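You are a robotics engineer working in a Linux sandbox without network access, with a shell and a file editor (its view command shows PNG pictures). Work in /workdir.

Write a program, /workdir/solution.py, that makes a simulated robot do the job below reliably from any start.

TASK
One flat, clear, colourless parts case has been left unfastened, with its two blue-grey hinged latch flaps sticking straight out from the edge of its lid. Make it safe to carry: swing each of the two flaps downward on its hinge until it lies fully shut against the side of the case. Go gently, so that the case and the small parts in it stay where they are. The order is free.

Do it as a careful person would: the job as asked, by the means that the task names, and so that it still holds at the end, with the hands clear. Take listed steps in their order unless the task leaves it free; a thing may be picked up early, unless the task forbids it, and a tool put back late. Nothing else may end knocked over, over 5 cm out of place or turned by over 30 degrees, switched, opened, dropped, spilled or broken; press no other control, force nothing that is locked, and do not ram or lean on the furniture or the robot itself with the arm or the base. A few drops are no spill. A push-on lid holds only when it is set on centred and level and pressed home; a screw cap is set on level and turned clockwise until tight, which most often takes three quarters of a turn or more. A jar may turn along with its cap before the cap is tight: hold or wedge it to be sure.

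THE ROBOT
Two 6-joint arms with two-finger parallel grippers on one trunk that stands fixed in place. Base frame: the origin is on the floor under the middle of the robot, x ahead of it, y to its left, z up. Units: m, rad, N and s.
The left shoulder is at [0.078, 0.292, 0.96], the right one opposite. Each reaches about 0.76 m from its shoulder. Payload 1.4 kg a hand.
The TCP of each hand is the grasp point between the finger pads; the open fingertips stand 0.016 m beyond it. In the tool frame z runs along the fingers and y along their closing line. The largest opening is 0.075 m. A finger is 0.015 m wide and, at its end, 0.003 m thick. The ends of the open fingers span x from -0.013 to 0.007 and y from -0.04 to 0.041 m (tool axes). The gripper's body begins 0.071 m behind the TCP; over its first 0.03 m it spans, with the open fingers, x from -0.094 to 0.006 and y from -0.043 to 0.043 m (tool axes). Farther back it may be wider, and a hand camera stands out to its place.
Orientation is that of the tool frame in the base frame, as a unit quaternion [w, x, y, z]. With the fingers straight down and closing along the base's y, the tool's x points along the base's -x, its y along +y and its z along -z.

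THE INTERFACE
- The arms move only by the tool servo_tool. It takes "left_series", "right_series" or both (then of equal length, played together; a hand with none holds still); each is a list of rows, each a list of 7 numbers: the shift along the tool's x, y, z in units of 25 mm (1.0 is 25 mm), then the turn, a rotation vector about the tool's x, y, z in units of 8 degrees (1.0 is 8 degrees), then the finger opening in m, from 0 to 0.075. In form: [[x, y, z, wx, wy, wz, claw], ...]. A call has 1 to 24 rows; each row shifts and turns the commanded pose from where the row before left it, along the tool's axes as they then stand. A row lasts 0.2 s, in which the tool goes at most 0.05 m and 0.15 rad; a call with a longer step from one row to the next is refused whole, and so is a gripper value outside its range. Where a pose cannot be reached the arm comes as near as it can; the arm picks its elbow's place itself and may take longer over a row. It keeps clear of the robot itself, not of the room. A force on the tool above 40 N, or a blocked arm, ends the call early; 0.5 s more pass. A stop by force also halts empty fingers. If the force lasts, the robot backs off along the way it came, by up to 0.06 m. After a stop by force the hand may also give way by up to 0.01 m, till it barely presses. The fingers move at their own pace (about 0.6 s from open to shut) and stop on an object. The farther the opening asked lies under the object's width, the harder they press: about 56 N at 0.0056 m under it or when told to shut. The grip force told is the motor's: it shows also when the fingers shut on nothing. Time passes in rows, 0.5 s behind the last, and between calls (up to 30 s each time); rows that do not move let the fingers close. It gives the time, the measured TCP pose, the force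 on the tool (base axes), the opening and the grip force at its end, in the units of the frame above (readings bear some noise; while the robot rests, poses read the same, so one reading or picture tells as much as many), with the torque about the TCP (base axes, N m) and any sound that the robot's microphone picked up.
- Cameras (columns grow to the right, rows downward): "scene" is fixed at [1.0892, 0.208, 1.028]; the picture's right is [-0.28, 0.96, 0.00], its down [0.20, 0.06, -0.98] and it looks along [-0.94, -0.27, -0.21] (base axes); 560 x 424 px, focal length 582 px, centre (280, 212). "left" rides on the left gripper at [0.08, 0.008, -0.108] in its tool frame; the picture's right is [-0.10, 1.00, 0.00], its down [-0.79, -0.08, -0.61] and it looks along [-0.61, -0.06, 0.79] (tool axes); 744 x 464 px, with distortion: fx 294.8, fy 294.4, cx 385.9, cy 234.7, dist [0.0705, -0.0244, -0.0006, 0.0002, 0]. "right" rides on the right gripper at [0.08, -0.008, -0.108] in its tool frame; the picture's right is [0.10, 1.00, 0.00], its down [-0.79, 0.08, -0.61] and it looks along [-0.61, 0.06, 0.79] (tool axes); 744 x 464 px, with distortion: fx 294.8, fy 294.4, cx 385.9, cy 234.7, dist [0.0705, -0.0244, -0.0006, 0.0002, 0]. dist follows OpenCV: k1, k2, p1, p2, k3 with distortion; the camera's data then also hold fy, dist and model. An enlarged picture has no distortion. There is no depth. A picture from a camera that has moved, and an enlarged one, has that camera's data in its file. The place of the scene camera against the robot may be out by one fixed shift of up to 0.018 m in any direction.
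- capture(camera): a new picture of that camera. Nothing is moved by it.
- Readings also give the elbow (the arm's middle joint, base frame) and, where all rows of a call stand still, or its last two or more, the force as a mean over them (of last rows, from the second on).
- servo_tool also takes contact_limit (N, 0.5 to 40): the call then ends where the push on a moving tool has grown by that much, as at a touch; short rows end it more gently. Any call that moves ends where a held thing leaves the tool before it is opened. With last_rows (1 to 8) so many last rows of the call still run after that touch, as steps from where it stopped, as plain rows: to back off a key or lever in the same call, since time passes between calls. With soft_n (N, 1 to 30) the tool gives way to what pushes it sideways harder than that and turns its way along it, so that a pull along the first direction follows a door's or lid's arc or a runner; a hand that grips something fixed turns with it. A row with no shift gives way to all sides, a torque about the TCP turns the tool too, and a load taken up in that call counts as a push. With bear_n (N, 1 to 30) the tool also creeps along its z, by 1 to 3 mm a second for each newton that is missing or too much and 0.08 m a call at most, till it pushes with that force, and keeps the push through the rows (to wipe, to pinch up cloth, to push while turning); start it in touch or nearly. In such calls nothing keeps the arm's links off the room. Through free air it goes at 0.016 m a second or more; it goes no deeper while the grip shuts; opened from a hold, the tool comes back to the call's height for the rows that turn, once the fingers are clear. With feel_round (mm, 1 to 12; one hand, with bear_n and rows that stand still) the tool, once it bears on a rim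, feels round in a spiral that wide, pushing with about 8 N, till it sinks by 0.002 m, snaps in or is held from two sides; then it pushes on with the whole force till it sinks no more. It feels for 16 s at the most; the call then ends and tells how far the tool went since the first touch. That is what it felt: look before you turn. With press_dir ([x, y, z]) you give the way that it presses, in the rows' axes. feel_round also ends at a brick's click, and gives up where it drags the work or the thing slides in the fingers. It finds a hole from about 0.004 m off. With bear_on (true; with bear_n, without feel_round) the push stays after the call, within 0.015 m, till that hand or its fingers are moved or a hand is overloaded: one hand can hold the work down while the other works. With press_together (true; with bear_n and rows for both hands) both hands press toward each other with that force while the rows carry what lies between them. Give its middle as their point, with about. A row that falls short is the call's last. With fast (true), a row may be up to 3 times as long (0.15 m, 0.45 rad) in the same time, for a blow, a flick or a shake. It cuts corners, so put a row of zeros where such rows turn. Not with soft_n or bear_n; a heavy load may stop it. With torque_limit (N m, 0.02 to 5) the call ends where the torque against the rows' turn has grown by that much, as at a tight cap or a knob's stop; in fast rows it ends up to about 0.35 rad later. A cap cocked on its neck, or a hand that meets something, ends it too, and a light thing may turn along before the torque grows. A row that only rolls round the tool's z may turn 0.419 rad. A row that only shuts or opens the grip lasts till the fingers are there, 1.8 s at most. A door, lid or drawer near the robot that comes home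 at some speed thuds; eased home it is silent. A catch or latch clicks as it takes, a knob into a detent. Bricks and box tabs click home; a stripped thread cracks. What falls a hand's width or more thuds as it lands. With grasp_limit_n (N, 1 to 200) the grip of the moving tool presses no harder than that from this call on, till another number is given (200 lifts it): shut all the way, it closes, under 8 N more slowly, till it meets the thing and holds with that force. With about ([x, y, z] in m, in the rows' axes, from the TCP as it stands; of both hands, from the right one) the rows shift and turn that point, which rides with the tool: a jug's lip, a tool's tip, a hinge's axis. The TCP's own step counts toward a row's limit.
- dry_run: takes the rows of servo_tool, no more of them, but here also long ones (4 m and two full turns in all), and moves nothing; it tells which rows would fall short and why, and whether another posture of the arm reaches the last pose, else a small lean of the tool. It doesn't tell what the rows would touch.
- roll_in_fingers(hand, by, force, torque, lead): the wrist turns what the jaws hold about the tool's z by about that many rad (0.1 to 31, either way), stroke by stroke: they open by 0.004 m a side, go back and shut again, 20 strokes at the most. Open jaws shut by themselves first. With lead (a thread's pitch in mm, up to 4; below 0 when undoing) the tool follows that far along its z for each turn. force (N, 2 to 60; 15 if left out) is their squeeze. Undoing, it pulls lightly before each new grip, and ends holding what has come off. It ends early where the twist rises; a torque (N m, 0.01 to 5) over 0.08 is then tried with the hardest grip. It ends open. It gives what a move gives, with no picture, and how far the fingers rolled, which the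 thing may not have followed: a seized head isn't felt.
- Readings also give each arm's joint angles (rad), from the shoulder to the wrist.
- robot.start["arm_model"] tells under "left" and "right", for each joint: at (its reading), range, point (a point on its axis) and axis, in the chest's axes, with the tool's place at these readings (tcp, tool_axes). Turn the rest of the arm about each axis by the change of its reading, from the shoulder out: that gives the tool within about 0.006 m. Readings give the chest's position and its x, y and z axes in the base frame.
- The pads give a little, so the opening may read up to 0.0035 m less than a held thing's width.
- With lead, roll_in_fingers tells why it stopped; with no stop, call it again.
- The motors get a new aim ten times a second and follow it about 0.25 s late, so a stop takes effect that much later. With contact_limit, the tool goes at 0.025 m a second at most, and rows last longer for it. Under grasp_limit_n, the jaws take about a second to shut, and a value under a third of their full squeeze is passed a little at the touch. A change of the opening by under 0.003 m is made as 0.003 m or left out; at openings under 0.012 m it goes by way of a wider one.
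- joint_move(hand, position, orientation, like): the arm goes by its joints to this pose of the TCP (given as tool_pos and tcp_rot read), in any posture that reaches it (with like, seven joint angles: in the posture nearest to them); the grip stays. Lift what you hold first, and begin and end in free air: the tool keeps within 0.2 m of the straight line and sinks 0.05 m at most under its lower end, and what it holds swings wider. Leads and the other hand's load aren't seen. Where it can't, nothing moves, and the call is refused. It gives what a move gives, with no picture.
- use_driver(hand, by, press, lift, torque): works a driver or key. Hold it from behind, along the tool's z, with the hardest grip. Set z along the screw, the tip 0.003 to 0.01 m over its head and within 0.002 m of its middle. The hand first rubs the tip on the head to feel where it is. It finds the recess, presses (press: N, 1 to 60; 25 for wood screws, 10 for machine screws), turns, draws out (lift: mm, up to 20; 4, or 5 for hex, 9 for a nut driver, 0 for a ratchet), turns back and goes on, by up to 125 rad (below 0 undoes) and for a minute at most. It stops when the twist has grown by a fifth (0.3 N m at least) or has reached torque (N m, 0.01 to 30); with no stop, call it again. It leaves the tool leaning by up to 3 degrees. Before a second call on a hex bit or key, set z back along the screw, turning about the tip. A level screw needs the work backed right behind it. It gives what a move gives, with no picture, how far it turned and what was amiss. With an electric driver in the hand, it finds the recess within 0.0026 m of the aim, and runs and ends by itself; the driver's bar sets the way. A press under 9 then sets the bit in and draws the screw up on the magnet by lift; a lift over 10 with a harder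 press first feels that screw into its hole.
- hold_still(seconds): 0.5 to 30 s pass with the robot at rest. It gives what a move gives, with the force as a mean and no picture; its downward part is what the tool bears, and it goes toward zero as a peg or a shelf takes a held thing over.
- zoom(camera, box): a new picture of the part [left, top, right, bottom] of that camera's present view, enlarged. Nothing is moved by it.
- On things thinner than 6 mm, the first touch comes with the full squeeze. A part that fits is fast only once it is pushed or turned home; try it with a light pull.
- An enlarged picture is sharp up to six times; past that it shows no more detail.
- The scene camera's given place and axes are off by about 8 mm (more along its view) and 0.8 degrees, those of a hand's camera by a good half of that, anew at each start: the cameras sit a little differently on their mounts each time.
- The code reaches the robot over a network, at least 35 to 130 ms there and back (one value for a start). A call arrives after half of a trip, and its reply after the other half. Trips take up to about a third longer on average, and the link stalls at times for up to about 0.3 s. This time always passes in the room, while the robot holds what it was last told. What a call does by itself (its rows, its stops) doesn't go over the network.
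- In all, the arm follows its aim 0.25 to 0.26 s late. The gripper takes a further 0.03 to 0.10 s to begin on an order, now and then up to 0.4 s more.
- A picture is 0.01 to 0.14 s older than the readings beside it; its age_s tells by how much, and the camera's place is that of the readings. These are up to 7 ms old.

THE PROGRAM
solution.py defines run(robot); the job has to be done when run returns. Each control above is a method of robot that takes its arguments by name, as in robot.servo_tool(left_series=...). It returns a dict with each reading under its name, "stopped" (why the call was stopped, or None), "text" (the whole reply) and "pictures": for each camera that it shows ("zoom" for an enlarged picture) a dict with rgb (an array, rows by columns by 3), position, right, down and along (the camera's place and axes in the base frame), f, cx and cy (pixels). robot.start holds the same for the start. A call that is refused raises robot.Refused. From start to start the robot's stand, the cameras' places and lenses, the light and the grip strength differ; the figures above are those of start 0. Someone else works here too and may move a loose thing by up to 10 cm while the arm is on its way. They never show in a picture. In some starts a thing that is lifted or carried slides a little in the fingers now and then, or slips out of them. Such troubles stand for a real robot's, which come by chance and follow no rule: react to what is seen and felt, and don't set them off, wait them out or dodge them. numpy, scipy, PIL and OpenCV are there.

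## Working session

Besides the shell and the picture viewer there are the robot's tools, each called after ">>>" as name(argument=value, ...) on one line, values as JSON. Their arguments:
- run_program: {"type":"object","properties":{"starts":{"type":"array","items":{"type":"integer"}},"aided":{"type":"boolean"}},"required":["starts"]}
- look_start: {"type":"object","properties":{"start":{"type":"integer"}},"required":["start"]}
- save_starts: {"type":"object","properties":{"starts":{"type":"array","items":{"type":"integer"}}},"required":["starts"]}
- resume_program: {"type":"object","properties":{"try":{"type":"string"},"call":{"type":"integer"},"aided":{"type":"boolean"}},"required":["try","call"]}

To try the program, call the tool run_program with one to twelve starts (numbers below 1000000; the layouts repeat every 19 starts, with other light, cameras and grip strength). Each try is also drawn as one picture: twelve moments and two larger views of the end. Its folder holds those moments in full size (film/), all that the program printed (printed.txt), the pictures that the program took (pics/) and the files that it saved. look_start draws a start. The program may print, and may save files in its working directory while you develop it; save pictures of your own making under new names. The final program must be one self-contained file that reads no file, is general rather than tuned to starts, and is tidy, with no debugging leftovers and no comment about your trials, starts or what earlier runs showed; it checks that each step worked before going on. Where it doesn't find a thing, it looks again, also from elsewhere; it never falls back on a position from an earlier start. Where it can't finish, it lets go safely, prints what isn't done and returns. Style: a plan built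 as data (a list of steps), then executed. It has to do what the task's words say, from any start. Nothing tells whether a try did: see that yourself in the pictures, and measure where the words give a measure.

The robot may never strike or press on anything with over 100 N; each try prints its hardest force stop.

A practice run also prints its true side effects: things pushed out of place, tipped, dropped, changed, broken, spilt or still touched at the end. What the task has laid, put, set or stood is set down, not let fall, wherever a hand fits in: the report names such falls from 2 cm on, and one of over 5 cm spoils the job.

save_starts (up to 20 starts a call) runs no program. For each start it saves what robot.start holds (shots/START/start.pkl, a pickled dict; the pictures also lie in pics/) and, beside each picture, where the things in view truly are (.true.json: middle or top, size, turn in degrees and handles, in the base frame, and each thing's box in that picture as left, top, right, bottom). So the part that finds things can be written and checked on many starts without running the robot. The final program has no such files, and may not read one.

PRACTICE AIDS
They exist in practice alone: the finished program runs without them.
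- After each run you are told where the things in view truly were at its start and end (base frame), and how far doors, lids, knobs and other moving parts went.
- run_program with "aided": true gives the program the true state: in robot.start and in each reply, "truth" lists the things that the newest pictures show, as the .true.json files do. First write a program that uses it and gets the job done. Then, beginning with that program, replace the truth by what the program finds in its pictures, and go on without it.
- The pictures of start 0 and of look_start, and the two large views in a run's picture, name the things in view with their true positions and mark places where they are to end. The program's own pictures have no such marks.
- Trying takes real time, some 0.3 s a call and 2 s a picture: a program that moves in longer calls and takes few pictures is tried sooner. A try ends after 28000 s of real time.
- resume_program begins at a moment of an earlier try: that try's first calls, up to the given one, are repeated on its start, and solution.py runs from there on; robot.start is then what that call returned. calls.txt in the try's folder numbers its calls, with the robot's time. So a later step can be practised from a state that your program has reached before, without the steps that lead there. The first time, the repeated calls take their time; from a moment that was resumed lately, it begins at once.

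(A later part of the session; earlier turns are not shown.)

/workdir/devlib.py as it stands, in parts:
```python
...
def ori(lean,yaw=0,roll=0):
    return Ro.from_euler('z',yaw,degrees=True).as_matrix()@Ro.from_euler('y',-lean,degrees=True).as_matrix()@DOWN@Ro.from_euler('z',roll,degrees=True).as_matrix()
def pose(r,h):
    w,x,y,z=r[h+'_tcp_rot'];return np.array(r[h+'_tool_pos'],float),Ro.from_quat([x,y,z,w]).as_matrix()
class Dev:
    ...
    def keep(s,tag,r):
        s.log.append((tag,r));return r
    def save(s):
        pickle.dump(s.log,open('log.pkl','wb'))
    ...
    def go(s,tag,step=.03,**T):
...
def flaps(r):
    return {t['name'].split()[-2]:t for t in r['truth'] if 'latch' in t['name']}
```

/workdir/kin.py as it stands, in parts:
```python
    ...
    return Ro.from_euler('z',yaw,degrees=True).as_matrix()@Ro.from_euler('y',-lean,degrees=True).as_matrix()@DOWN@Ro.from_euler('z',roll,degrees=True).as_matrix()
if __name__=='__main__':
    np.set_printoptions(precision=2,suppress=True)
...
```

View /workdir/runs/003_start2/film.png

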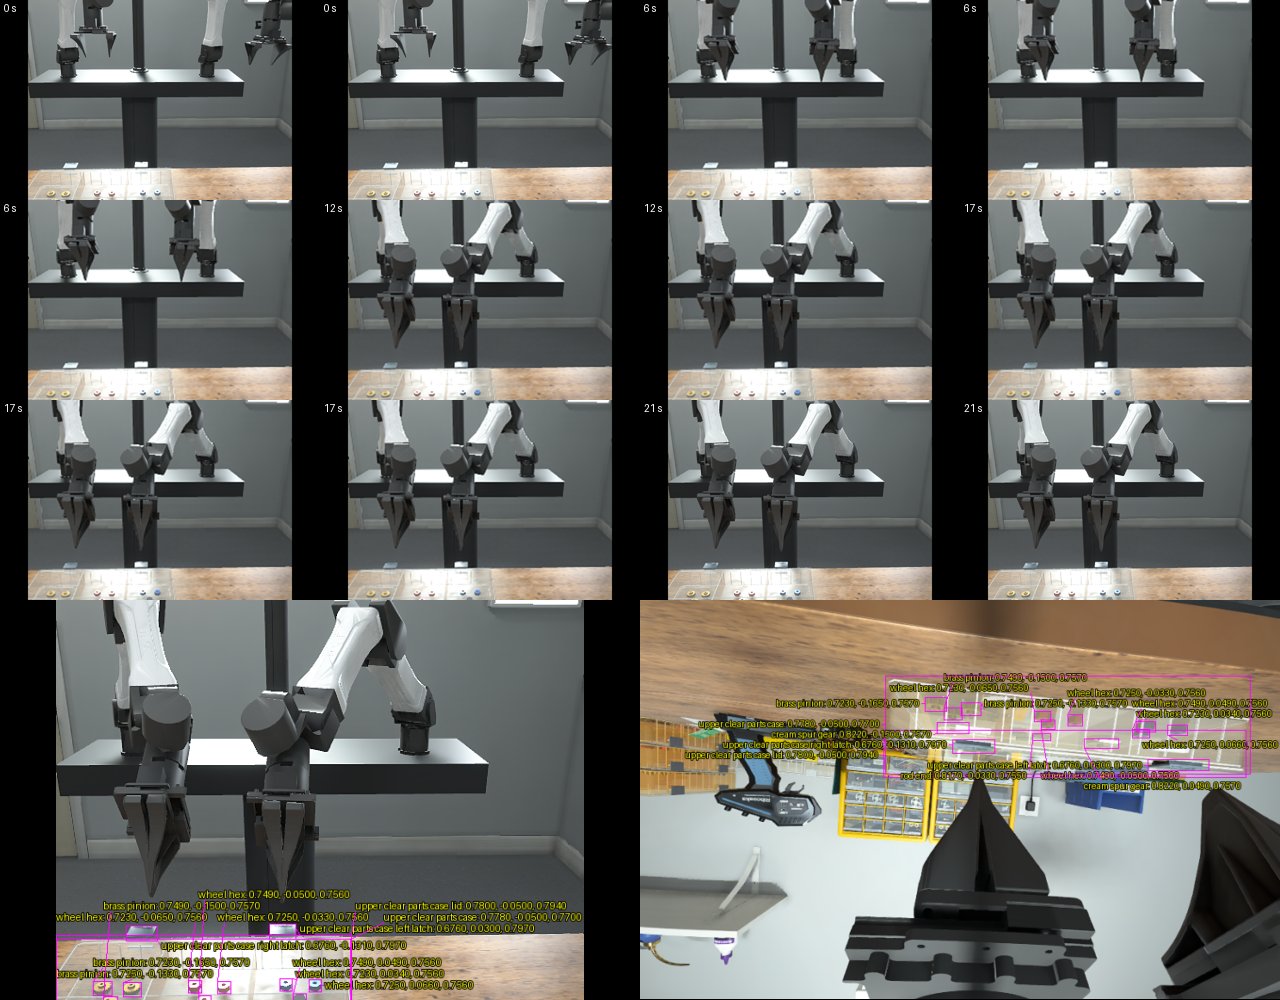

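```bash
cd /workdir; cat > mont.py <<'E'
import sys,glob,cv2,numpy as np
def mont(ims,cols,out,scale=1.0,labels=None):
    h=max(i.shape[0] for i in ims);w=max(i.shape[1] for i in ims)
    rows=-(-len(ims)//cols);W=np.zeros((rows*h,cols*w,3),np.uint8)
    for k,i in enumerate(ims):
        y,x=k//cols*h,k%cols*w;W[y:y+i.shape[0],x:x+i.shape[1]]=i
        if labels:cv2.putText(W,labels[k],(x+4,y+int(16/scale)),0,.5/scale,(0,0,255),max(1,int(1.5/scale)))
    if scale!=1:W=cv2.resize(W,None,fx=scale,fy=scale,interpolation=cv2.INTER_AREA)
    cv2.imwrite(out,W)
if __name__=='__main__':
    out,cols,scale=sys.argv[1],int(sys.argv[2]),float(sys.argv[3]);fs=sys.argv[4:]
    mont([cv2.imread(f) if 'scene' in f else cv2.imread(f)[::-1,::-1] for f in fs],cols,out,scale,[f.replace('runs/','').replace('/pics','')[:-4] for f in fs])
E
P=runs/003_start2/pics; python3 mont.py pics/m.png 2 1 $P/006_left.png $P/007_right.png $P/012_left.png $P/014_right.png $P/013_zoom.png $P/015_zoom.png
```

```text
(no output)
```

View /workdir/pics/m.png

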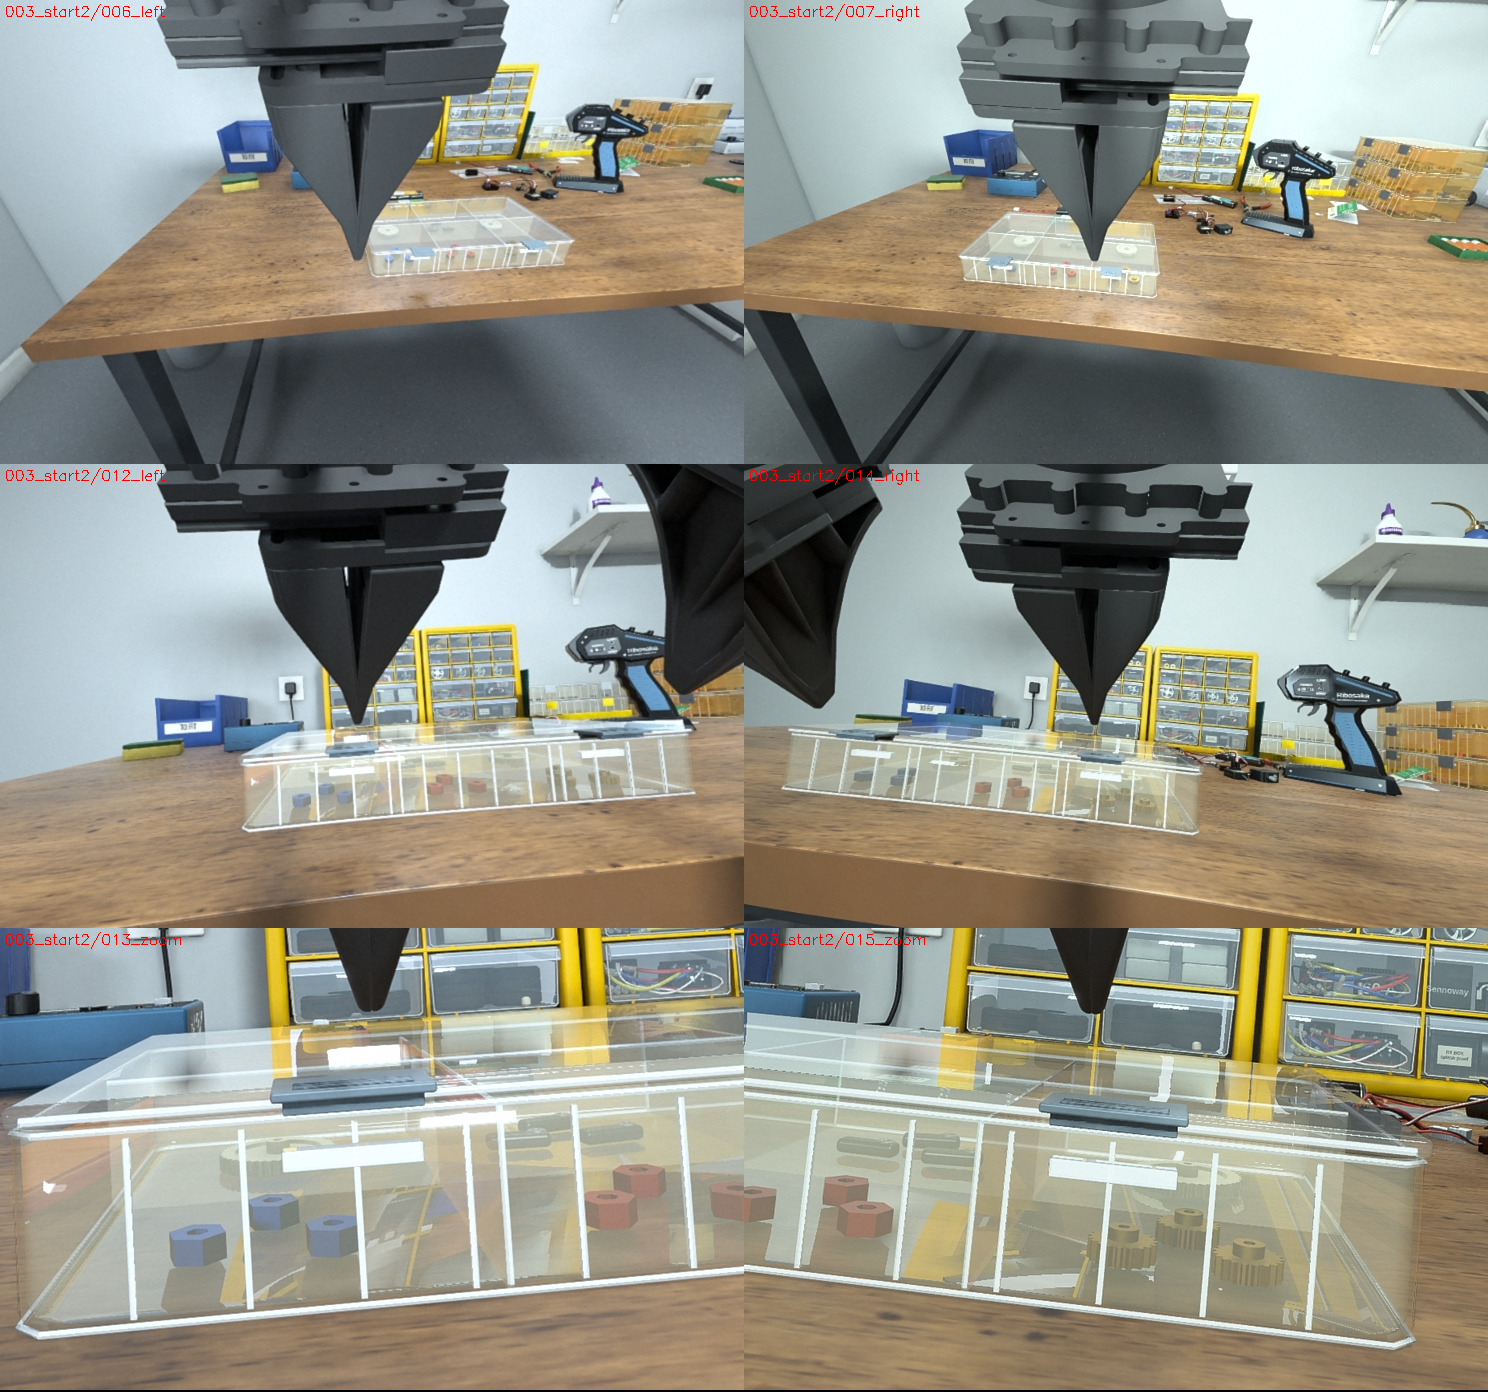

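```bash
cd /workdir; cat >> devlib.py <<'E'
def tr(r):
    out=[]
    for t in r.get('truth',[]):
        if 'latch' in t['name']:out.append((t['name'].split()[-2],t['now'],t['pivot']))
        elif t['name'].endswith('case'):out.append(('case',t['centre'],t['yaw'],t['tilt']))
    print('     TRUTH',sorted(out))
E
cat > solution.py <<'E'
import sys;sys.path.insert(0,'/workdir')
from devlib import *
def run(robot):
    D=Dev(robot)
    F=flaps(robot.start)
    pl=np.array(F['left']['pivot']);pr=np.array(F['right']['pivot'])
    r=D.go('survey',left=(np.array([.46,.14,.95]),ori(25),0),right=(np.array([.46,-.14,.95]),ori(25),0))
    R=ori(55);tip=R@[.006,0,.016]
    D.go('near',left=(pl+[-.05,0,.05],R))
    D.go('near',left=(pl+[-.016,0,.016]-tip,R))
    def snap():
        z=D.keep('zoom',robot.zoom(camera='left',box=[306,130,466,250]));tr(z)
    snap()
    for d in [[0,0,-.004]]*8+[[.002,0,0]]*8:
        r=D.go('step',left=(D.cmd['left'][0]+d,R));snap()
        print([l for l in r['text'].split('\n') if not l.startswith(('left','right','chest','clock'))])
    D.go('back',left=(D.cmd['left'][0]+[-.03,0,.01],R));snap()
    D.go('back',left=(D.cmd['left'][0]+[-.03,0,.04],R));snap()
    D.save()
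E
```

```text
(no output)
```

>>> run_program(starts=[2], aided=true)

```text
start 2: the program ran to its end; ended at 23 s after 40 calls; force stops 0; side effects: none; picture: runs/004_start2/film.png
truly, at the start (base frame, m): upper clear parts case left latch middle [0.676, 0.03, 0.797], turned to 90.0 degrees (shut 0.0, open 90.0); upper clear parts case right latch middle [0.676, -0.131, 0.797], turned to 90.0 degrees (shut 0.0, open 90.0)
truly, at the end (base frame, m): upper clear parts case left latch middle [0.688, 0.032, 0.783], turned to -0.0 degrees (shut 0.0, open 90.0); upper clear parts case right latch middle [0.679, -0.129, 0.797], turned to 90.0 degrees (shut 0.0, open 90.0); wheel hex middle [0.728, 0.035, 0.756], turned -113.0 degrees; wheel hex middle [0.73, 0.067, 0.756], turned -106.0 degrees; wheel hex middle [0.729, -0.032, 0.756], turned -97.0 degrees; wheel hex middle [0.754, 0.05, 0.756], turned -105.0 degrees; wheel hex middle [0.726, -0.064, 0.756], turned -81.0 degrees; wheel hex middle [0.752, -0.05, 0.756], turned -99.0 degrees; upper clear parts case lid middle [0.784, -0.05, 0.794], turned to -0.0 degrees (shut 0.0, open 115.0); upper clear parts case middle [0.782, -0.05, 0.77], turned -91.0 degrees; brass pinion middle [0.727, -0.132, 0.757], turned -72.0 degrees; cream spur gear middle [0.827, 0.048, 0.757], turned -91.0 degrees; rod end middle [0.821, -0.034, 0.755], turned -95.0 degrees; brass pinion middle [0.724, -0.164, 0.757], turned -99.0 degrees; rod end middle [0.819, -0.066, 0.755], turned -82.0 degrees; brass pinion middle [0.751, -0.149, 0.757], turned -98.0 degrees
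truly, parts that move: upper clear parts case left latch turns from 0 (shut) to 90 (open) degrees: 90 at the start, -0 to 90 on the way, -0 at the end; upper clear parts case right latch turns from 0 (shut) to 90 (open) degrees: 90 at the start, 90 to 90 on the way, 90 at the end; upper clear parts case lid turns from 0 (shut) to 115 (open) degrees: -0 at the start, -0 to -0 on the way, -0 at the end
 TRUTH [('case', [0.778, -0.05, 0.77], -90.0, 0), ('left', 43.7, [0.687, 0.03, 0.793]), ('right', 90.0, [0.686, -0.131, 0.793])]
[]
step left t 15.4 cmd [0.6653 0.03   0.7911] err mm [-0.6 -0.6  5.4] rot [-0.2 -0.2  0.3] F [-13.8, 7.4, 2.4] w 0.0 None [] []
     TRUTH [('case', [0.778, -0.05, 0.77], -90.0, 0), ('left', 35.0, [0.687, 0.03, 0.793]), ('right', 90.0, [0.686, -0.131, 0.793])]
[]
step left t 16.3 cmd [0.6673 0.03   0.7911] err mm [-1.9 -1.   4.4] rot [0.1 0.1 0.3] F [-8.9, 3.9, 2.3] w 0.0 None [] []
     TRUTH [('case', [0.778, -0.05, 0.77], -90.0, 0), ('left', 22.9, [0.687, 0.03, 0.793]), ('right', 90.0, [0.686, -0.131, 0.793])]
[]
step left t 17.2 cmd [0.6693 0.03   0.7911] err mm [-2.6 -0.7  4.5] rot [0.  0.2 0.2] F [-9.0, 4.2, 0.7] w 0.0 None [] ['heard: click']
     TRUTH [('case', [0.778, -0.05, 0.77], -90.0, 0), ('left', -0.0, [0.687, 0.03, 0.793]), ('right', 90.0, [0.687, -0.131, 0.793])]
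['heard: click']
step left t 18.1 cmd [0.6713 0.03   0.7911] err mm [-4.2 -0.9  0.8] rot [0.1 0.7 0.1] F [-13.2, 6.8, 2.1] w 0.0 None [] []
     TRUTH [('case', [0.778, -0.05, 0.77], -90.0, 0), ('left', -0.0, [0.687, 0.03, 0.793]), ('right', 90.0, [0.687, -0.13, 0.793])]
[]
step left t 19.0 cmd [0.6733 0.03   0.7911] err mm [-5.4 -2.  -0.6] rot [0.3 1.  0. ] F [-10.3, 4.2, 1.9] w 0.0 None [] []
     TRUTH [('case', [0.779, -0.05, 0.77], -90.0, 0), ('left', -0.0, [0.688, 0.031, 0.793]), ('right', 90.0, [0.687, -0.13, 0.793])]
[]
step left t 19.9 cmd [0.6753 0.03   0.7911] err mm [-5.6 -2.8 -0.8] rot [ 0.2  1.  -0.2] F [-9.7, 4.2, 1.6] w 0.0 None [] []
     TRUTH [('case', [0.78, -0.05, 0.77], -91.0, 0), ('left', -0.0, [0.69, 0.031, 0.793]), ('right', 90.0, [0.688, -0.13, 0.793])]
[]
step left t 20.8 cmd [0.6773 0.03   0.7911] err mm [-6.  -2.9 -0.5] rot [ 0.3  1.  -0.1] F [-8.9, 3.4, 2.1] w 0.0 None [] []
     TRUTH [('case', [0.782, -0.05, 0.77], -91.0, 0), ('left', -0.0, [0.691, 0.032, 0.793]), ('right', 90.0, [0.689, -0.129, 0.793])]
[]
back left t 21.9 cmd [0.6473 0.03   0.8011] err mm [  0.1   1.  -11. ] rot [ 0.6  1.3 -0.3] F [11.9, -5.2, -3.5] w 0.0 None [] []
     TRUTH [('case', [0.782, -0.05, 0.77], -91.0, 0), ('left', -0.0, [0.692, 0.032, 0.793]), ('right', 90.0, [0.689, -0.129, 0.793])]
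back left t 23.0 cmd [0.6173 0.03   0.8411] err mm [ 1.5 -2.  -4.7] rot [ 0.2  0.4 -0.4] F [8.5, -5.4, -2.1] w 0.0 None [] []
     TRUTH [('case', [0.782, -0.05, 0.77], -91.0, 0), ('left', -0.0, [0.692, 0.032, 0.793]), ('right', 90.0, [0.689, -0.129, 0.793])]
```

```bash
cd /workdir; grep -v '^\[\]' runs/004_start2/printed.txt | sed -e 's/rot \[[^]]*\]//' -e "s/('right.*//" -e 's/w 0.0 None \[\]//' | paste - - | cut -c1-210 | head -14; P=runs/004_start2/pics; python3 mont.py pics/m.png 4 0.55 $(ls $P/*zoom.png | sed -n '1p;4,14p;17,19p')
```

```text
survey left t 3.0 cmd [0.46 0.14 0.95] err mm [-4.1  2.1  1.2]  F [-6.3, 2.5, -2.5]  []	survey right t 3.0 cmd [ 0.46 -0.14  0.95] err mm [-1.2  2.9  5.6]  F [-1.0, 1.0, 1.8]  []
near left t 5.2 cmd [0.637 0.03  0.843] err mm [-3.1 -0.1  1.2]  F [-11.2, 7.3, 1.4]  []	near left t 6.5 cmd [0.6613 0.03   0.8231] err mm [-0.2 -0.9  5.8]  F [-9.1, 4.6, 2.2]  []
     TRUTH [('case', [0.778, -0.05, 0.77], -90.0, 0), ('left', 90.0, [0.687, 0.03, 0.793]), 	step left t 7.4 cmd [0.6613 0.03   0.8191] err mm [-0.5 -0.3  6.5]  F [-3.8, 1.6, 1.1]  []
     TRUTH [('case', [0.778, -0.05, 0.77], -90.0, 0), ('left', 90.0, [0.687, 0.03, 0.793]), 	step left t 8.3 cmd [0.6613 0.03   0.8151] err mm [ 1.  -0.4  8.9]  F [-5.9, 2.5, 2.6]  []
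     TRUTH [('case', [0.778, -0.05, 0.77], -90.0, 0), ('left', 90.0, [0.687, 0.03, 0.793]), 	step left t 9.2 cmd [0.6613 0.03   0.8111] err mm [0.6 0.3 7. ]  F [-9.0, 5.7, 2.0]  []
     TRUTH [('case', [0.778, -0.05, 0.77], -90.0, 0), ('left', 90.0, [0.687, 0.03, 0.793]), 	step left t 10.1 cmd [0.6613 0.03   0.8071] err mm [ 0.7 -0.1  6.4]  F [-9.0, 4.7, 2.6]  []
     TRUTH [('case', [0.778, -0.05, 0.77], -90.0, 0), ('left', 90.0, [0.687, 0.03, 0.793]), 	step left t 11.0 cmd [0.6613 0.03   0.8031] err mm [ 1.4 -0.9  9.4]  F [-5.3, 2.1, 2.1]  []
     TRUTH [('case', [0.778, -0.05, 0.77], -90.0, 0), ('left', 87.9, [0.687, 0.03, 0.793]), 	step left t 11.9 cmd [0.6613 0.03   0.7991] err mm [ 1.7 -1.4  9.3]  F [-7.9, 3.6, 3.3]  []
     TRUTH [('case', [0.778, -0.05, 0.77], -90.0, 0), ('left', 73.2, [0.687, 0.03, 0.793]), 	step left t 12.8 cmd [0.6613 0.03   0.7951] err mm [ 2.3 -0.8 10. ]  F [-4.9, 4.0, 1.8]  []
     TRUTH [('case', [0.778, -0.05, 0.77], -90.0, 0), ('left', 61.4, [0.687, 0.03, 0.793]), 	step left t 13.6 cmd [0.6613 0.03   0.7911] err mm [ 2.3 -1.1 10.3]  F [-2.4, 0.6, 2.6]  []
     TRUTH [('case', [0.778, -0.05, 0.77], -90.0, 0), ('left', 48.2, [0.687, 0.03, 0.793]), 	step left t 14.6 cmd [0.6633 0.03   0.7911] err mm [-0.1 -0.8  7.6]  F [-11.2, 6.3, 3.1]  []
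     TRUTH [('case', [0.778, -0.05, 0.77], -90.0, 0), ('left', 43.7, [0.687, 0.03, 0.793]), 	step left t 15.4 cmd [0.6653 0.03   0.7911] err mm [-0.6 -0.6  5.4]  F [-13.8, 7.4, 2.4]  []
     TRUTH [('case', [0.778, -0.05, 0.77], -90.0, 0), ('left', 35.0, [0.687, 0.03, 0.793]), 	step left t 16.3 cmd [0.6673 0.03   0.7911] err mm [-1.9 -1.   4.4]  F [-8.9, 3.9, 2.3]  []
     TRUTH [('case', [0.778, -0.05, 0.77], -90.0, 0), ('left', 22.9, [0.687, 0.03, 0.793]), 	step left t 17.2 cmd [0.6693 0.03   0.7911] err mm [-2.6 -0.7  4.5]  F [-9.0, 4.2, 0.7]  ['heard: click']
```

View /workdir/pics/m.png

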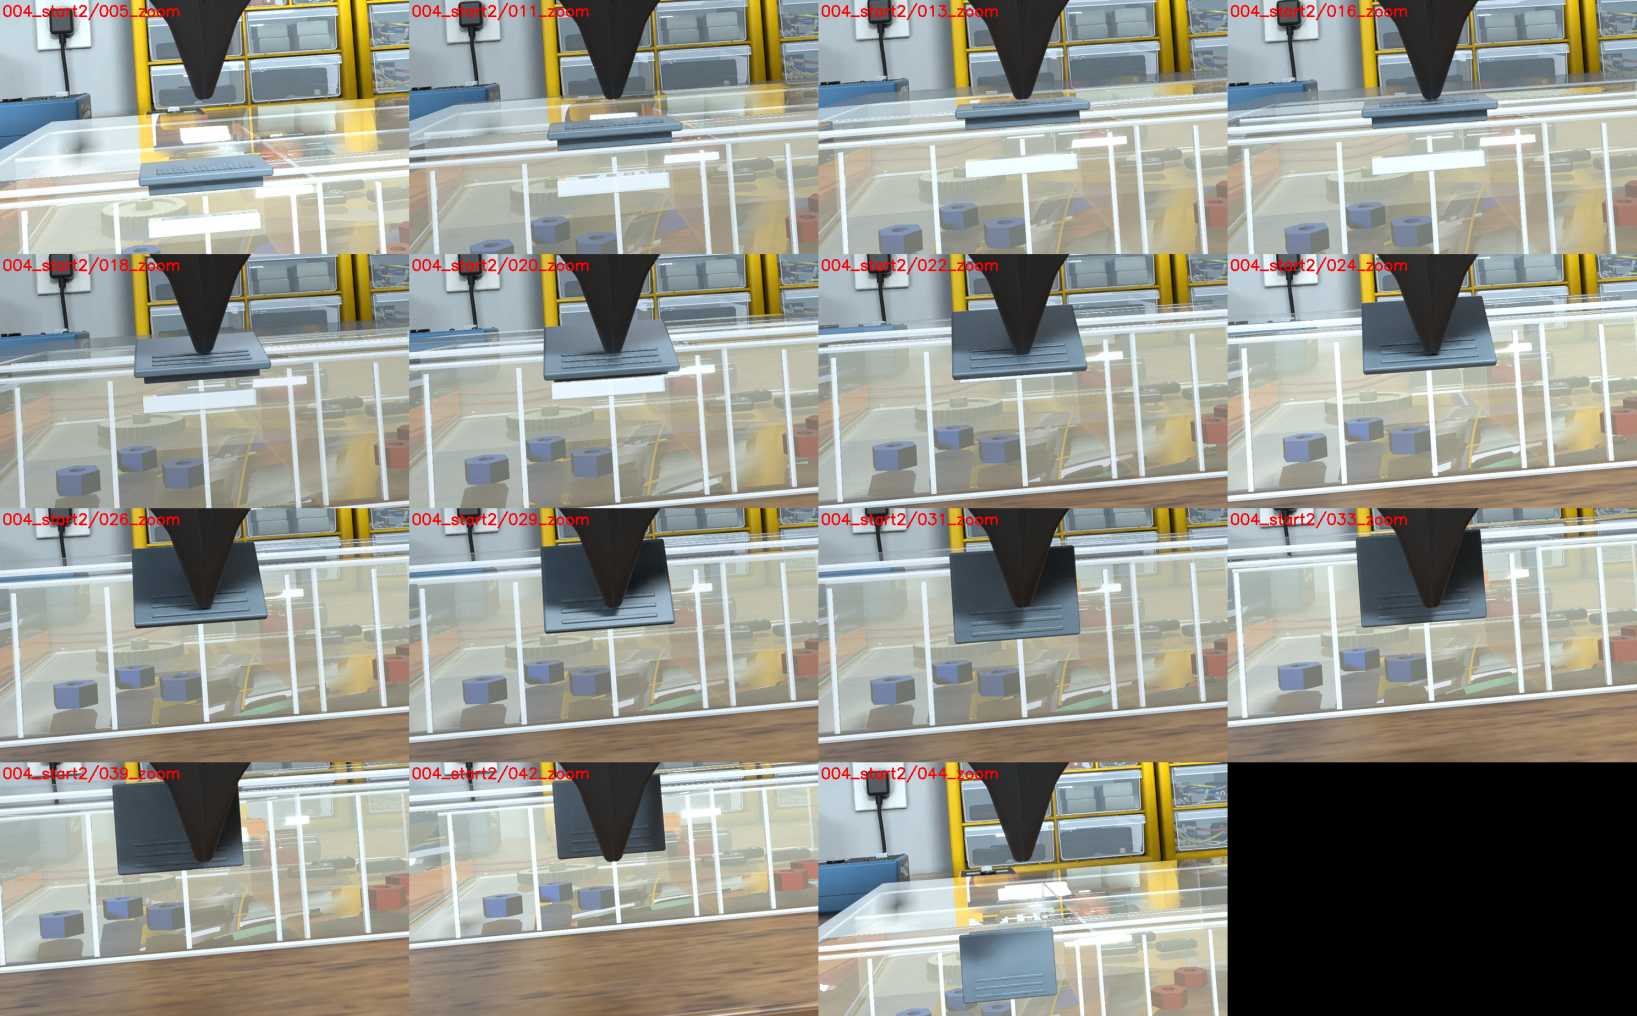

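```bash
cd /workdir; cat > an1.py <<'E'
import pickle,re,sys,numpy as np,kin
from scipy.spatial.transform import Rotation as Ro
np.set_printoptions(precision=1,suppress=True,linewidth=160)
for run in ['003_start2','004_start2']:
    L=pickle.load(open(f'runs/{run}/log.pkl','rb'))
    kin.M=L[0][1]['arm_model'];kin.C=np.array(L[0][1]['chest position'])
    cm=[(l.split()[0],np.array(re.search(r'cmd \[([^\]]*)\]',l).group(1).split(),float)) for l in open(f'runs/{run}/printed.txt') if ' left t ' in l]
    mv=[r for t,r in L if t not in('start','zoom','cap')]
    prev=None
    for (t,c),r in list(zip(cm,mv))[(4 if run<'004' else 1):]:
        q,_=kin.ik('left',c,kin.ori(55));qm=np.array(r['left_joint angles']);p,_=kin.fk('left',qm)
        k=[0,1,3,4,5,6]
        print(t,'dq',(1e3*(qm-prev))[k] if prev is not None else '','cmd-meas',(1e3*(q-qm))[k],'fk err',1e3*(p-r['left_tool_pos']));prev=qm
E
python3 an1.py; python3 -c "
import pickle
L=pickle.load(open('/workdir/runs/004_start2/log.pkl','rb'))
for t,r in L:
    if 'click' in r['text']: print({k:v for k,v in r.items() if k not in ('truth','text','pictures')})
print([ (k) for k in L[4][1]], [t for t in L[4][1]['truth'] if 'latch' in t['name']])"
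```

```text
near dq  cmd-meas [  3.5  12.4 -17.3   2.7   9.   -5.8] fk err [-0.3 -0.1 -1. ]
near2 dq [ -12.  104. -119.    2.   -5.  -12.] cmd-meas [ -3.7  15.3 -18.5   8.4  -0.9  -7.1] fk err [ 0.3 -0.6  0.4]
small dq [ 0.  0. -1.  1.  0.  0.] cmd-meas [ -3.7  11.7 -19.   12.5  -0.9  -7.1] fk err [-0.1 -0.4 -0. ]
small dq [-2.  0. -7.  7.  0.  0.] cmd-meas [ -1.7   8.2 -13.7  10.7  -0.9  -7.1] fk err [-0.2  0.4 -0.5]
small dq [ 0.  0. -7.  6.  0.  0.] cmd-meas [-1.7  4.8 -8.5  9.9 -0.9 -7.1] fk err [-0.   0.2 -0.2]
small dq [0. 0. 0. 1. 0. 0.] cmd-meas [ -1.7   1.4 -10.3  14.1  -0.9  -7.1] fk err [ 0.  -0.  -0.2]
small dq [0. 0. 0. 0. 0. 0.] cmd-meas [-1.7  4.8 -8.5  8.9 -0.9 -7.1] fk err [ 0.1  0.2 -0. ]
small dq [ 0.  0. -2.  0.  0.  0.] cmd-meas [-1.7  8.2 -4.7  3.7 -0.9 -7.1] fk err [ 0.4 -0.1  0.7]
small dq [0. 2. 0. 0. 0. 0.] cmd-meas [-1.7  9.7 -3.  -1.5 -0.9 -7.1] fk err [ 0.4 -0.2  0.3]
small dq [0. 2. 0. 0. 0. 0.] cmd-meas [-1.7 11.3 -1.5 -6.6 -0.9 -7.1] fk err [ 0.2 -0.1  0.4]
small dq [ 0.  0.  3. -7.  0.  0.] cmd-meas [ 0.2  3.7 10.3 -6.2  0.5 -5.8] fk err [ 0.1  0.5 -0.7]
small dq [ 4. -2. 14. -7.  2.  0.] cmd-meas [-2.  -1.7 10.8 -5.8  0.  -4.5] fk err [-0.1 -0.6  0.3]
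small dq [ 0.  0. 11. -3.  0.  0.] cmd-meas [-0.1 -9.1 14.1 -9.2  1.5 -3.2] fk err [-0.2 -0.2 -0.1]
small dq [-2.  0.  0.  0. -2.  0.] cmd-meas [ 0.  -1.7 -0.2 -2.8  2.  -4.5] fk err [-0.5 -0.4  0.3]
small dq [ 0.  2. -2.  0.  0.  0.] cmd-meas [ -1.8   3.7 -12.7   3.8   0.5  -5.8] fk err [-0.1 -0.3  0. ]
small dq [ -2.   2. -17.   3.   0.   0.] cmd-meas [ -1.7   9.3 -10.5   7.4  -0.9  -7.1] fk err [-0.1  0.4 -0.6]
near dq  cmd-meas [  0.3   9.9  -4.9 -16.7   3.1 -14.1] fk err [0.3 0.7 0.3]
near dq [ -21.  136. -188.   32.  -10.  -24.] cmd-meas [-0.5  9.5  1.6 -9.5 -4.  -5.3] fk err [ 0.1  1.1 -0.5]
step dq [ 0.  6.  0. -4.  0.  0.] cmd-meas [ -0.5  10.2   4.9 -15.3  -4.   -5.2] fk err [ 0.3  0.5 -0.4]
step dq [ -1.   5.   1. -14.  -2.   0.] cmd-meas [  0.5  12.    6.6 -10.9  -2.   -5.2] fk err [ 0.4  0.1 -0.2]
step dq [ 0. 10.  0. -3.  0.  0.] cmd-meas [  0.5   9.1   9.1 -17.3  -2.   -5.2] fk err [ 0.  -0.2 -0.2]
step dq [ 1.  9.  0. -9.  2.  0.] cmd-meas [ -0.5   7.   12.  -18.2  -4.   -5.2] fk err [ 0.  -0.2  0.1]
step dq [  0.   4.   2. -12.   0.   0.] cmd-meas [ -0.5  10.4  11.7 -15.3  -4.   -5.2] fk err [ 0.2  0.1 -0.4]
step dq [  0.   8.   0. -11.   0.   0.] cmd-meas [ -0.5   9.8  13.6 -13.6  -4.   -5.2] fk err [0.6 0.3 0.3]
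step dq [ 0.  6.  2. -5.  0.  0.] cmd-meas [ -0.5  11.5  12.8 -17.5  -4.   -5.2] fk err [-0.5 -0.1 -0.2]
step dq [  0.   8.   0. -10.   0.   0.] cmd-meas [ -0.5  11.3  13.7 -16.2  -4.   -5.2] fk err [-0.1 -0.  -0.1]
step dq [ 0.  6. -2.  1. -2. -2.] cmd-meas [-2.2 14.5 -2.7 -8.5 -3.3 -4.4] fk err [-0.3 -0.2 -0.6]
step dq [ -1.  14. -21.   9.   0.   0.] cmd-meas [-2.9  9.8 -0.6 -8.5 -4.7 -5.6] fk err [-0.1 -0.6 -0.5]
step dq [  0.   8. -19.  16.   0.   0.] cmd-meas [ -4.6  11.3  -0.6 -15.7  -6.1  -6.8] fk err [-0.2 -0.6  0.4]
step dq [ -4.   7. -12.   7.  -3.  -2.] cmd-meas [ -2.3  13.9  -8.1 -13.7  -4.5  -6.1] fk err [ 0.1  0.8 -0.7]
step dq [  0.  16. -23.  15.  -2.   0.] cmd-meas [ -4.    7.8  -4.8 -19.5  -3.9  -7.3] fk err [ 0.1  0.5 -0.6]
step dq [  0.  14. -26.  18.  -2.   0.] cmd-meas [ -5.7   3.8   1.1 -28.3  -3.3  -8.5] fk err [ 0.1  0.8 -0.8]
step dq [  0.  12. -26.  12.  -3.  -2.] cmd-meas [ -7.4   2.    6.7 -31.   -1.7  -7.8] fk err [0.2 0.1 0. ]
step dq [ -2.   9. -18.   9.   0.   0.] cmd-meas [ -7.    3.3   4.2 -30.8  -3.1  -9.1] fk err [ 0.3  0.8 -0.4]
back dq [  16. -124.  250. -119.   12.    6.] cmd-meas [  2.9 -29.9  27.7 -18.3   5.8   3.4] fk err [-0.   0.2  0.1]
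back dq [  32. -194.  194.   -5.   21.   19.] cmd-meas [ -0.8 -19.3  20.8  -8.7   6.8   4. ] fk err [-0.4 -0.3 -0.4]
{'stopped': None, 'clock': 17.2, 'left_tool_pos': [0.6667, 0.0293, 0.7956], 'left_tcp_rot': [0.46, -0.001, 0.888, 0.001], 'left_force': [-9.0, 4.2, 0.7], 'left_ft_torque': [-0.02, 0.01, 0.09], 'left_gripper_width': 0.0, 'left_grasp_force': 44.1, 'left_joint angles': [0.499, 1.218, 0.0, 0.906, 0.126, 1.976, 0.307], 'left_elbow': [0.2948, 0.1718, 1.051], 'right_tool_pos': [0.4584, -0.1375, 0.955], 'right_tcp_rot': [0.218, 0.002, 0.976, 0.005], 'right_force': [-1.6, -0.2, 1.2], 'right_ft_torque': [0.03, 0.01, -0.02], 'right_gripper_width': 0.0, 'right_grasp_force': 43.3, 'right_joint angles': [0.412, 0.389, 0.0, 1.471, 0.873, 1.733, 0.382], 'right_elbow': [0.17, -0.252, 1.204], "left joints allow a turn about the tool's z of": [2.269, -1.745], 'chest position': [0.0001, -0.0, 0.9599], 'chest axes': [[1.0, 0.0, 0.0], [0.0, 1.0, 0.0], [0.0, 0.0, 1.0]], 'heard': 'click'}
['stopped', 'text', '3.87 times; it has an f, cx and cy of its own', 'truth', 'pictures'] [{'name': 'upper clear parts case left latch', 'centre': [0.676, 0.03, 0.797], 'handles': [[0.669, 0.03, 0.797]], 'moves': 'turns', 'axis': [0.0, 1.0, 0.0], 'pivot': [0.687, 0.03, 0.793], 'now': 90.0, 'shut_open': [0.0, 90.0]}, {'name': 'upper clear parts case right latch', 'centre': [0.676, -0.131, 0.797], 'handles': [[0.668, -0.131, 0.797]], 'moves': 'turns', 'axis': [0.0, 1.0, 0.0], 'pivot': [0.686, -0.131, 0.793], 'now': 90.0, 'shut_open': [0.0, 90.0]}]
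```

```bash
cd /workdir; cat >> devlib.py <<'E'
def project(pic,P):
    d=np.atleast_2d(P)-pic['position'];z=d@pic['along'];x=d@pic['right']/z;y=d@pic['down']/z
    if 'dist' in pic:
        k1,k2,p1,p2,k3=pic['dist'];r=x*x+y*y;g=1+k1*r+k2*r*r
        x,y=x*g+2*p1*x*y+p2*(r+2*x*x),y*g+p1*(r+2*y*y)+2*p2*x*y
    return np.stack([pic['cx']+pic['f']*x,pic['cy']+pic.get('fy',pic['f'])*y],-1)
def box(c,w):
    h=w*464/744;x=np.clip(c[0]-w/2,0,744-w);y=np.clip(c[1]-h/2,0,464-h)
    return [int(x),int(y),int(x+w),int(y+h)]
E
cat > solution.py <<'E'
import sys;sys.path.insert(0,'/workdir')
from devlib import *
import builtins
def run(robot):
    D=Dev(robot);F=flaps(robot.start);out=[]
    def zoom(tag,h,c,w):
        z=D.keep(tag+' '+h,robot.zoom(camera=h,box=box(c,w)));F.update(flaps(z));return z
    def cap(tag,h):
        z=D.keep(tag+' '+h,robot.capture(camera=h));F.update(flaps(z));return z
    D.go('mv',left=(np.array([.48,.24,.92]),ori(12),.075),right=(np.array([.48,-.24,.92]),ori(12),.075))
    for h in('left','right'):zoom('open',h,(386,215),280)
    S={'left':(np.array([.50,.13,.98]),ori(38,-10),0),'right':(np.array([.50,-.13,.98]),ori(38,10),0)}
    D.go('mv',**S)
    for h in('left','right'):
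        cap('survey',h);z=zoom('surveyz',h,(372,130),420)
    tr(z)
    for h,sg in(('left',1),('right',-1)):
        R=ori(52,-12*sg);tip=R@[.002,0,.016];P=np.array(F[h]['pivot'])
        D.go('mv',**{h:(P+[-.05,0,.075]-tip,R)})
        z=cap('look',h);tr(z);pic=z['pictures'][h]
        for g in('left','right'):zoom('look_'+g,h,project(pic,F[g]['centre'])[0],200)
        P=np.array(F[h]['pivot'])
        bias=np.zeros(3)
        def to(tag,o,zz,gain=.6):
            nonlocal bias
            t=P+[-o,0,zz]-tip
            r=D.go(tag,**{h:(t+bias,R)});e=t-pose(r,h)[0];bias=np.clip(bias+gain*e,-.012,.012)
            print('      miss',np.round(-e*1e3,1),[t['now'] for t in r['truth'] if h+' latch' in t['name']],r.get('heard'));return r
        to('mv',.014,.035);to('mv',.014,.03)
        z=cap('ready',h);pic=z['pictures'][h];tr(z)
        for g in('left','right'):zoom('ready_'+g,h,project(pic,F[g]['centre'])[0],200)
        P=np.array(F[h]['pivot'])
        for o,zz in[(14,20),(14,12),(14,7),(14,3),(14,-1),(14,-5),(13.5,-8),(12,-10),(10.5,-11),(9,-11),(7.5,-11),(6,-11),(4.5,-11),(3,-11),(1.5,-11),(0,-11),(-1.5,-11),(-3,-11),(-4.5,-11)]:
            r=to('mv',o/1e3,zz/1e3)
            if r.get('heard'):break
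        zoom('pressed',h,(386,190),200)
        out.append((h,o,r.get('heard')))
        D.go('mv',**{h:(P+[-.03,0,.01]-tip,R)})
        D.go('mv',**{h:(P+[-.05,0,.075]-tip,R)})
        z=cap('after',h);tr(z);pic=z['pictures'][h]
        zoom('after_'+h,h,project(pic,F[h]['centre'])[0],200)
        D.go('mv',**{h:S[h]})
    z=zoom('final','left',(372,130),420)
    D.save();print(out);tr(z)
E
```

```text
(no output)
```

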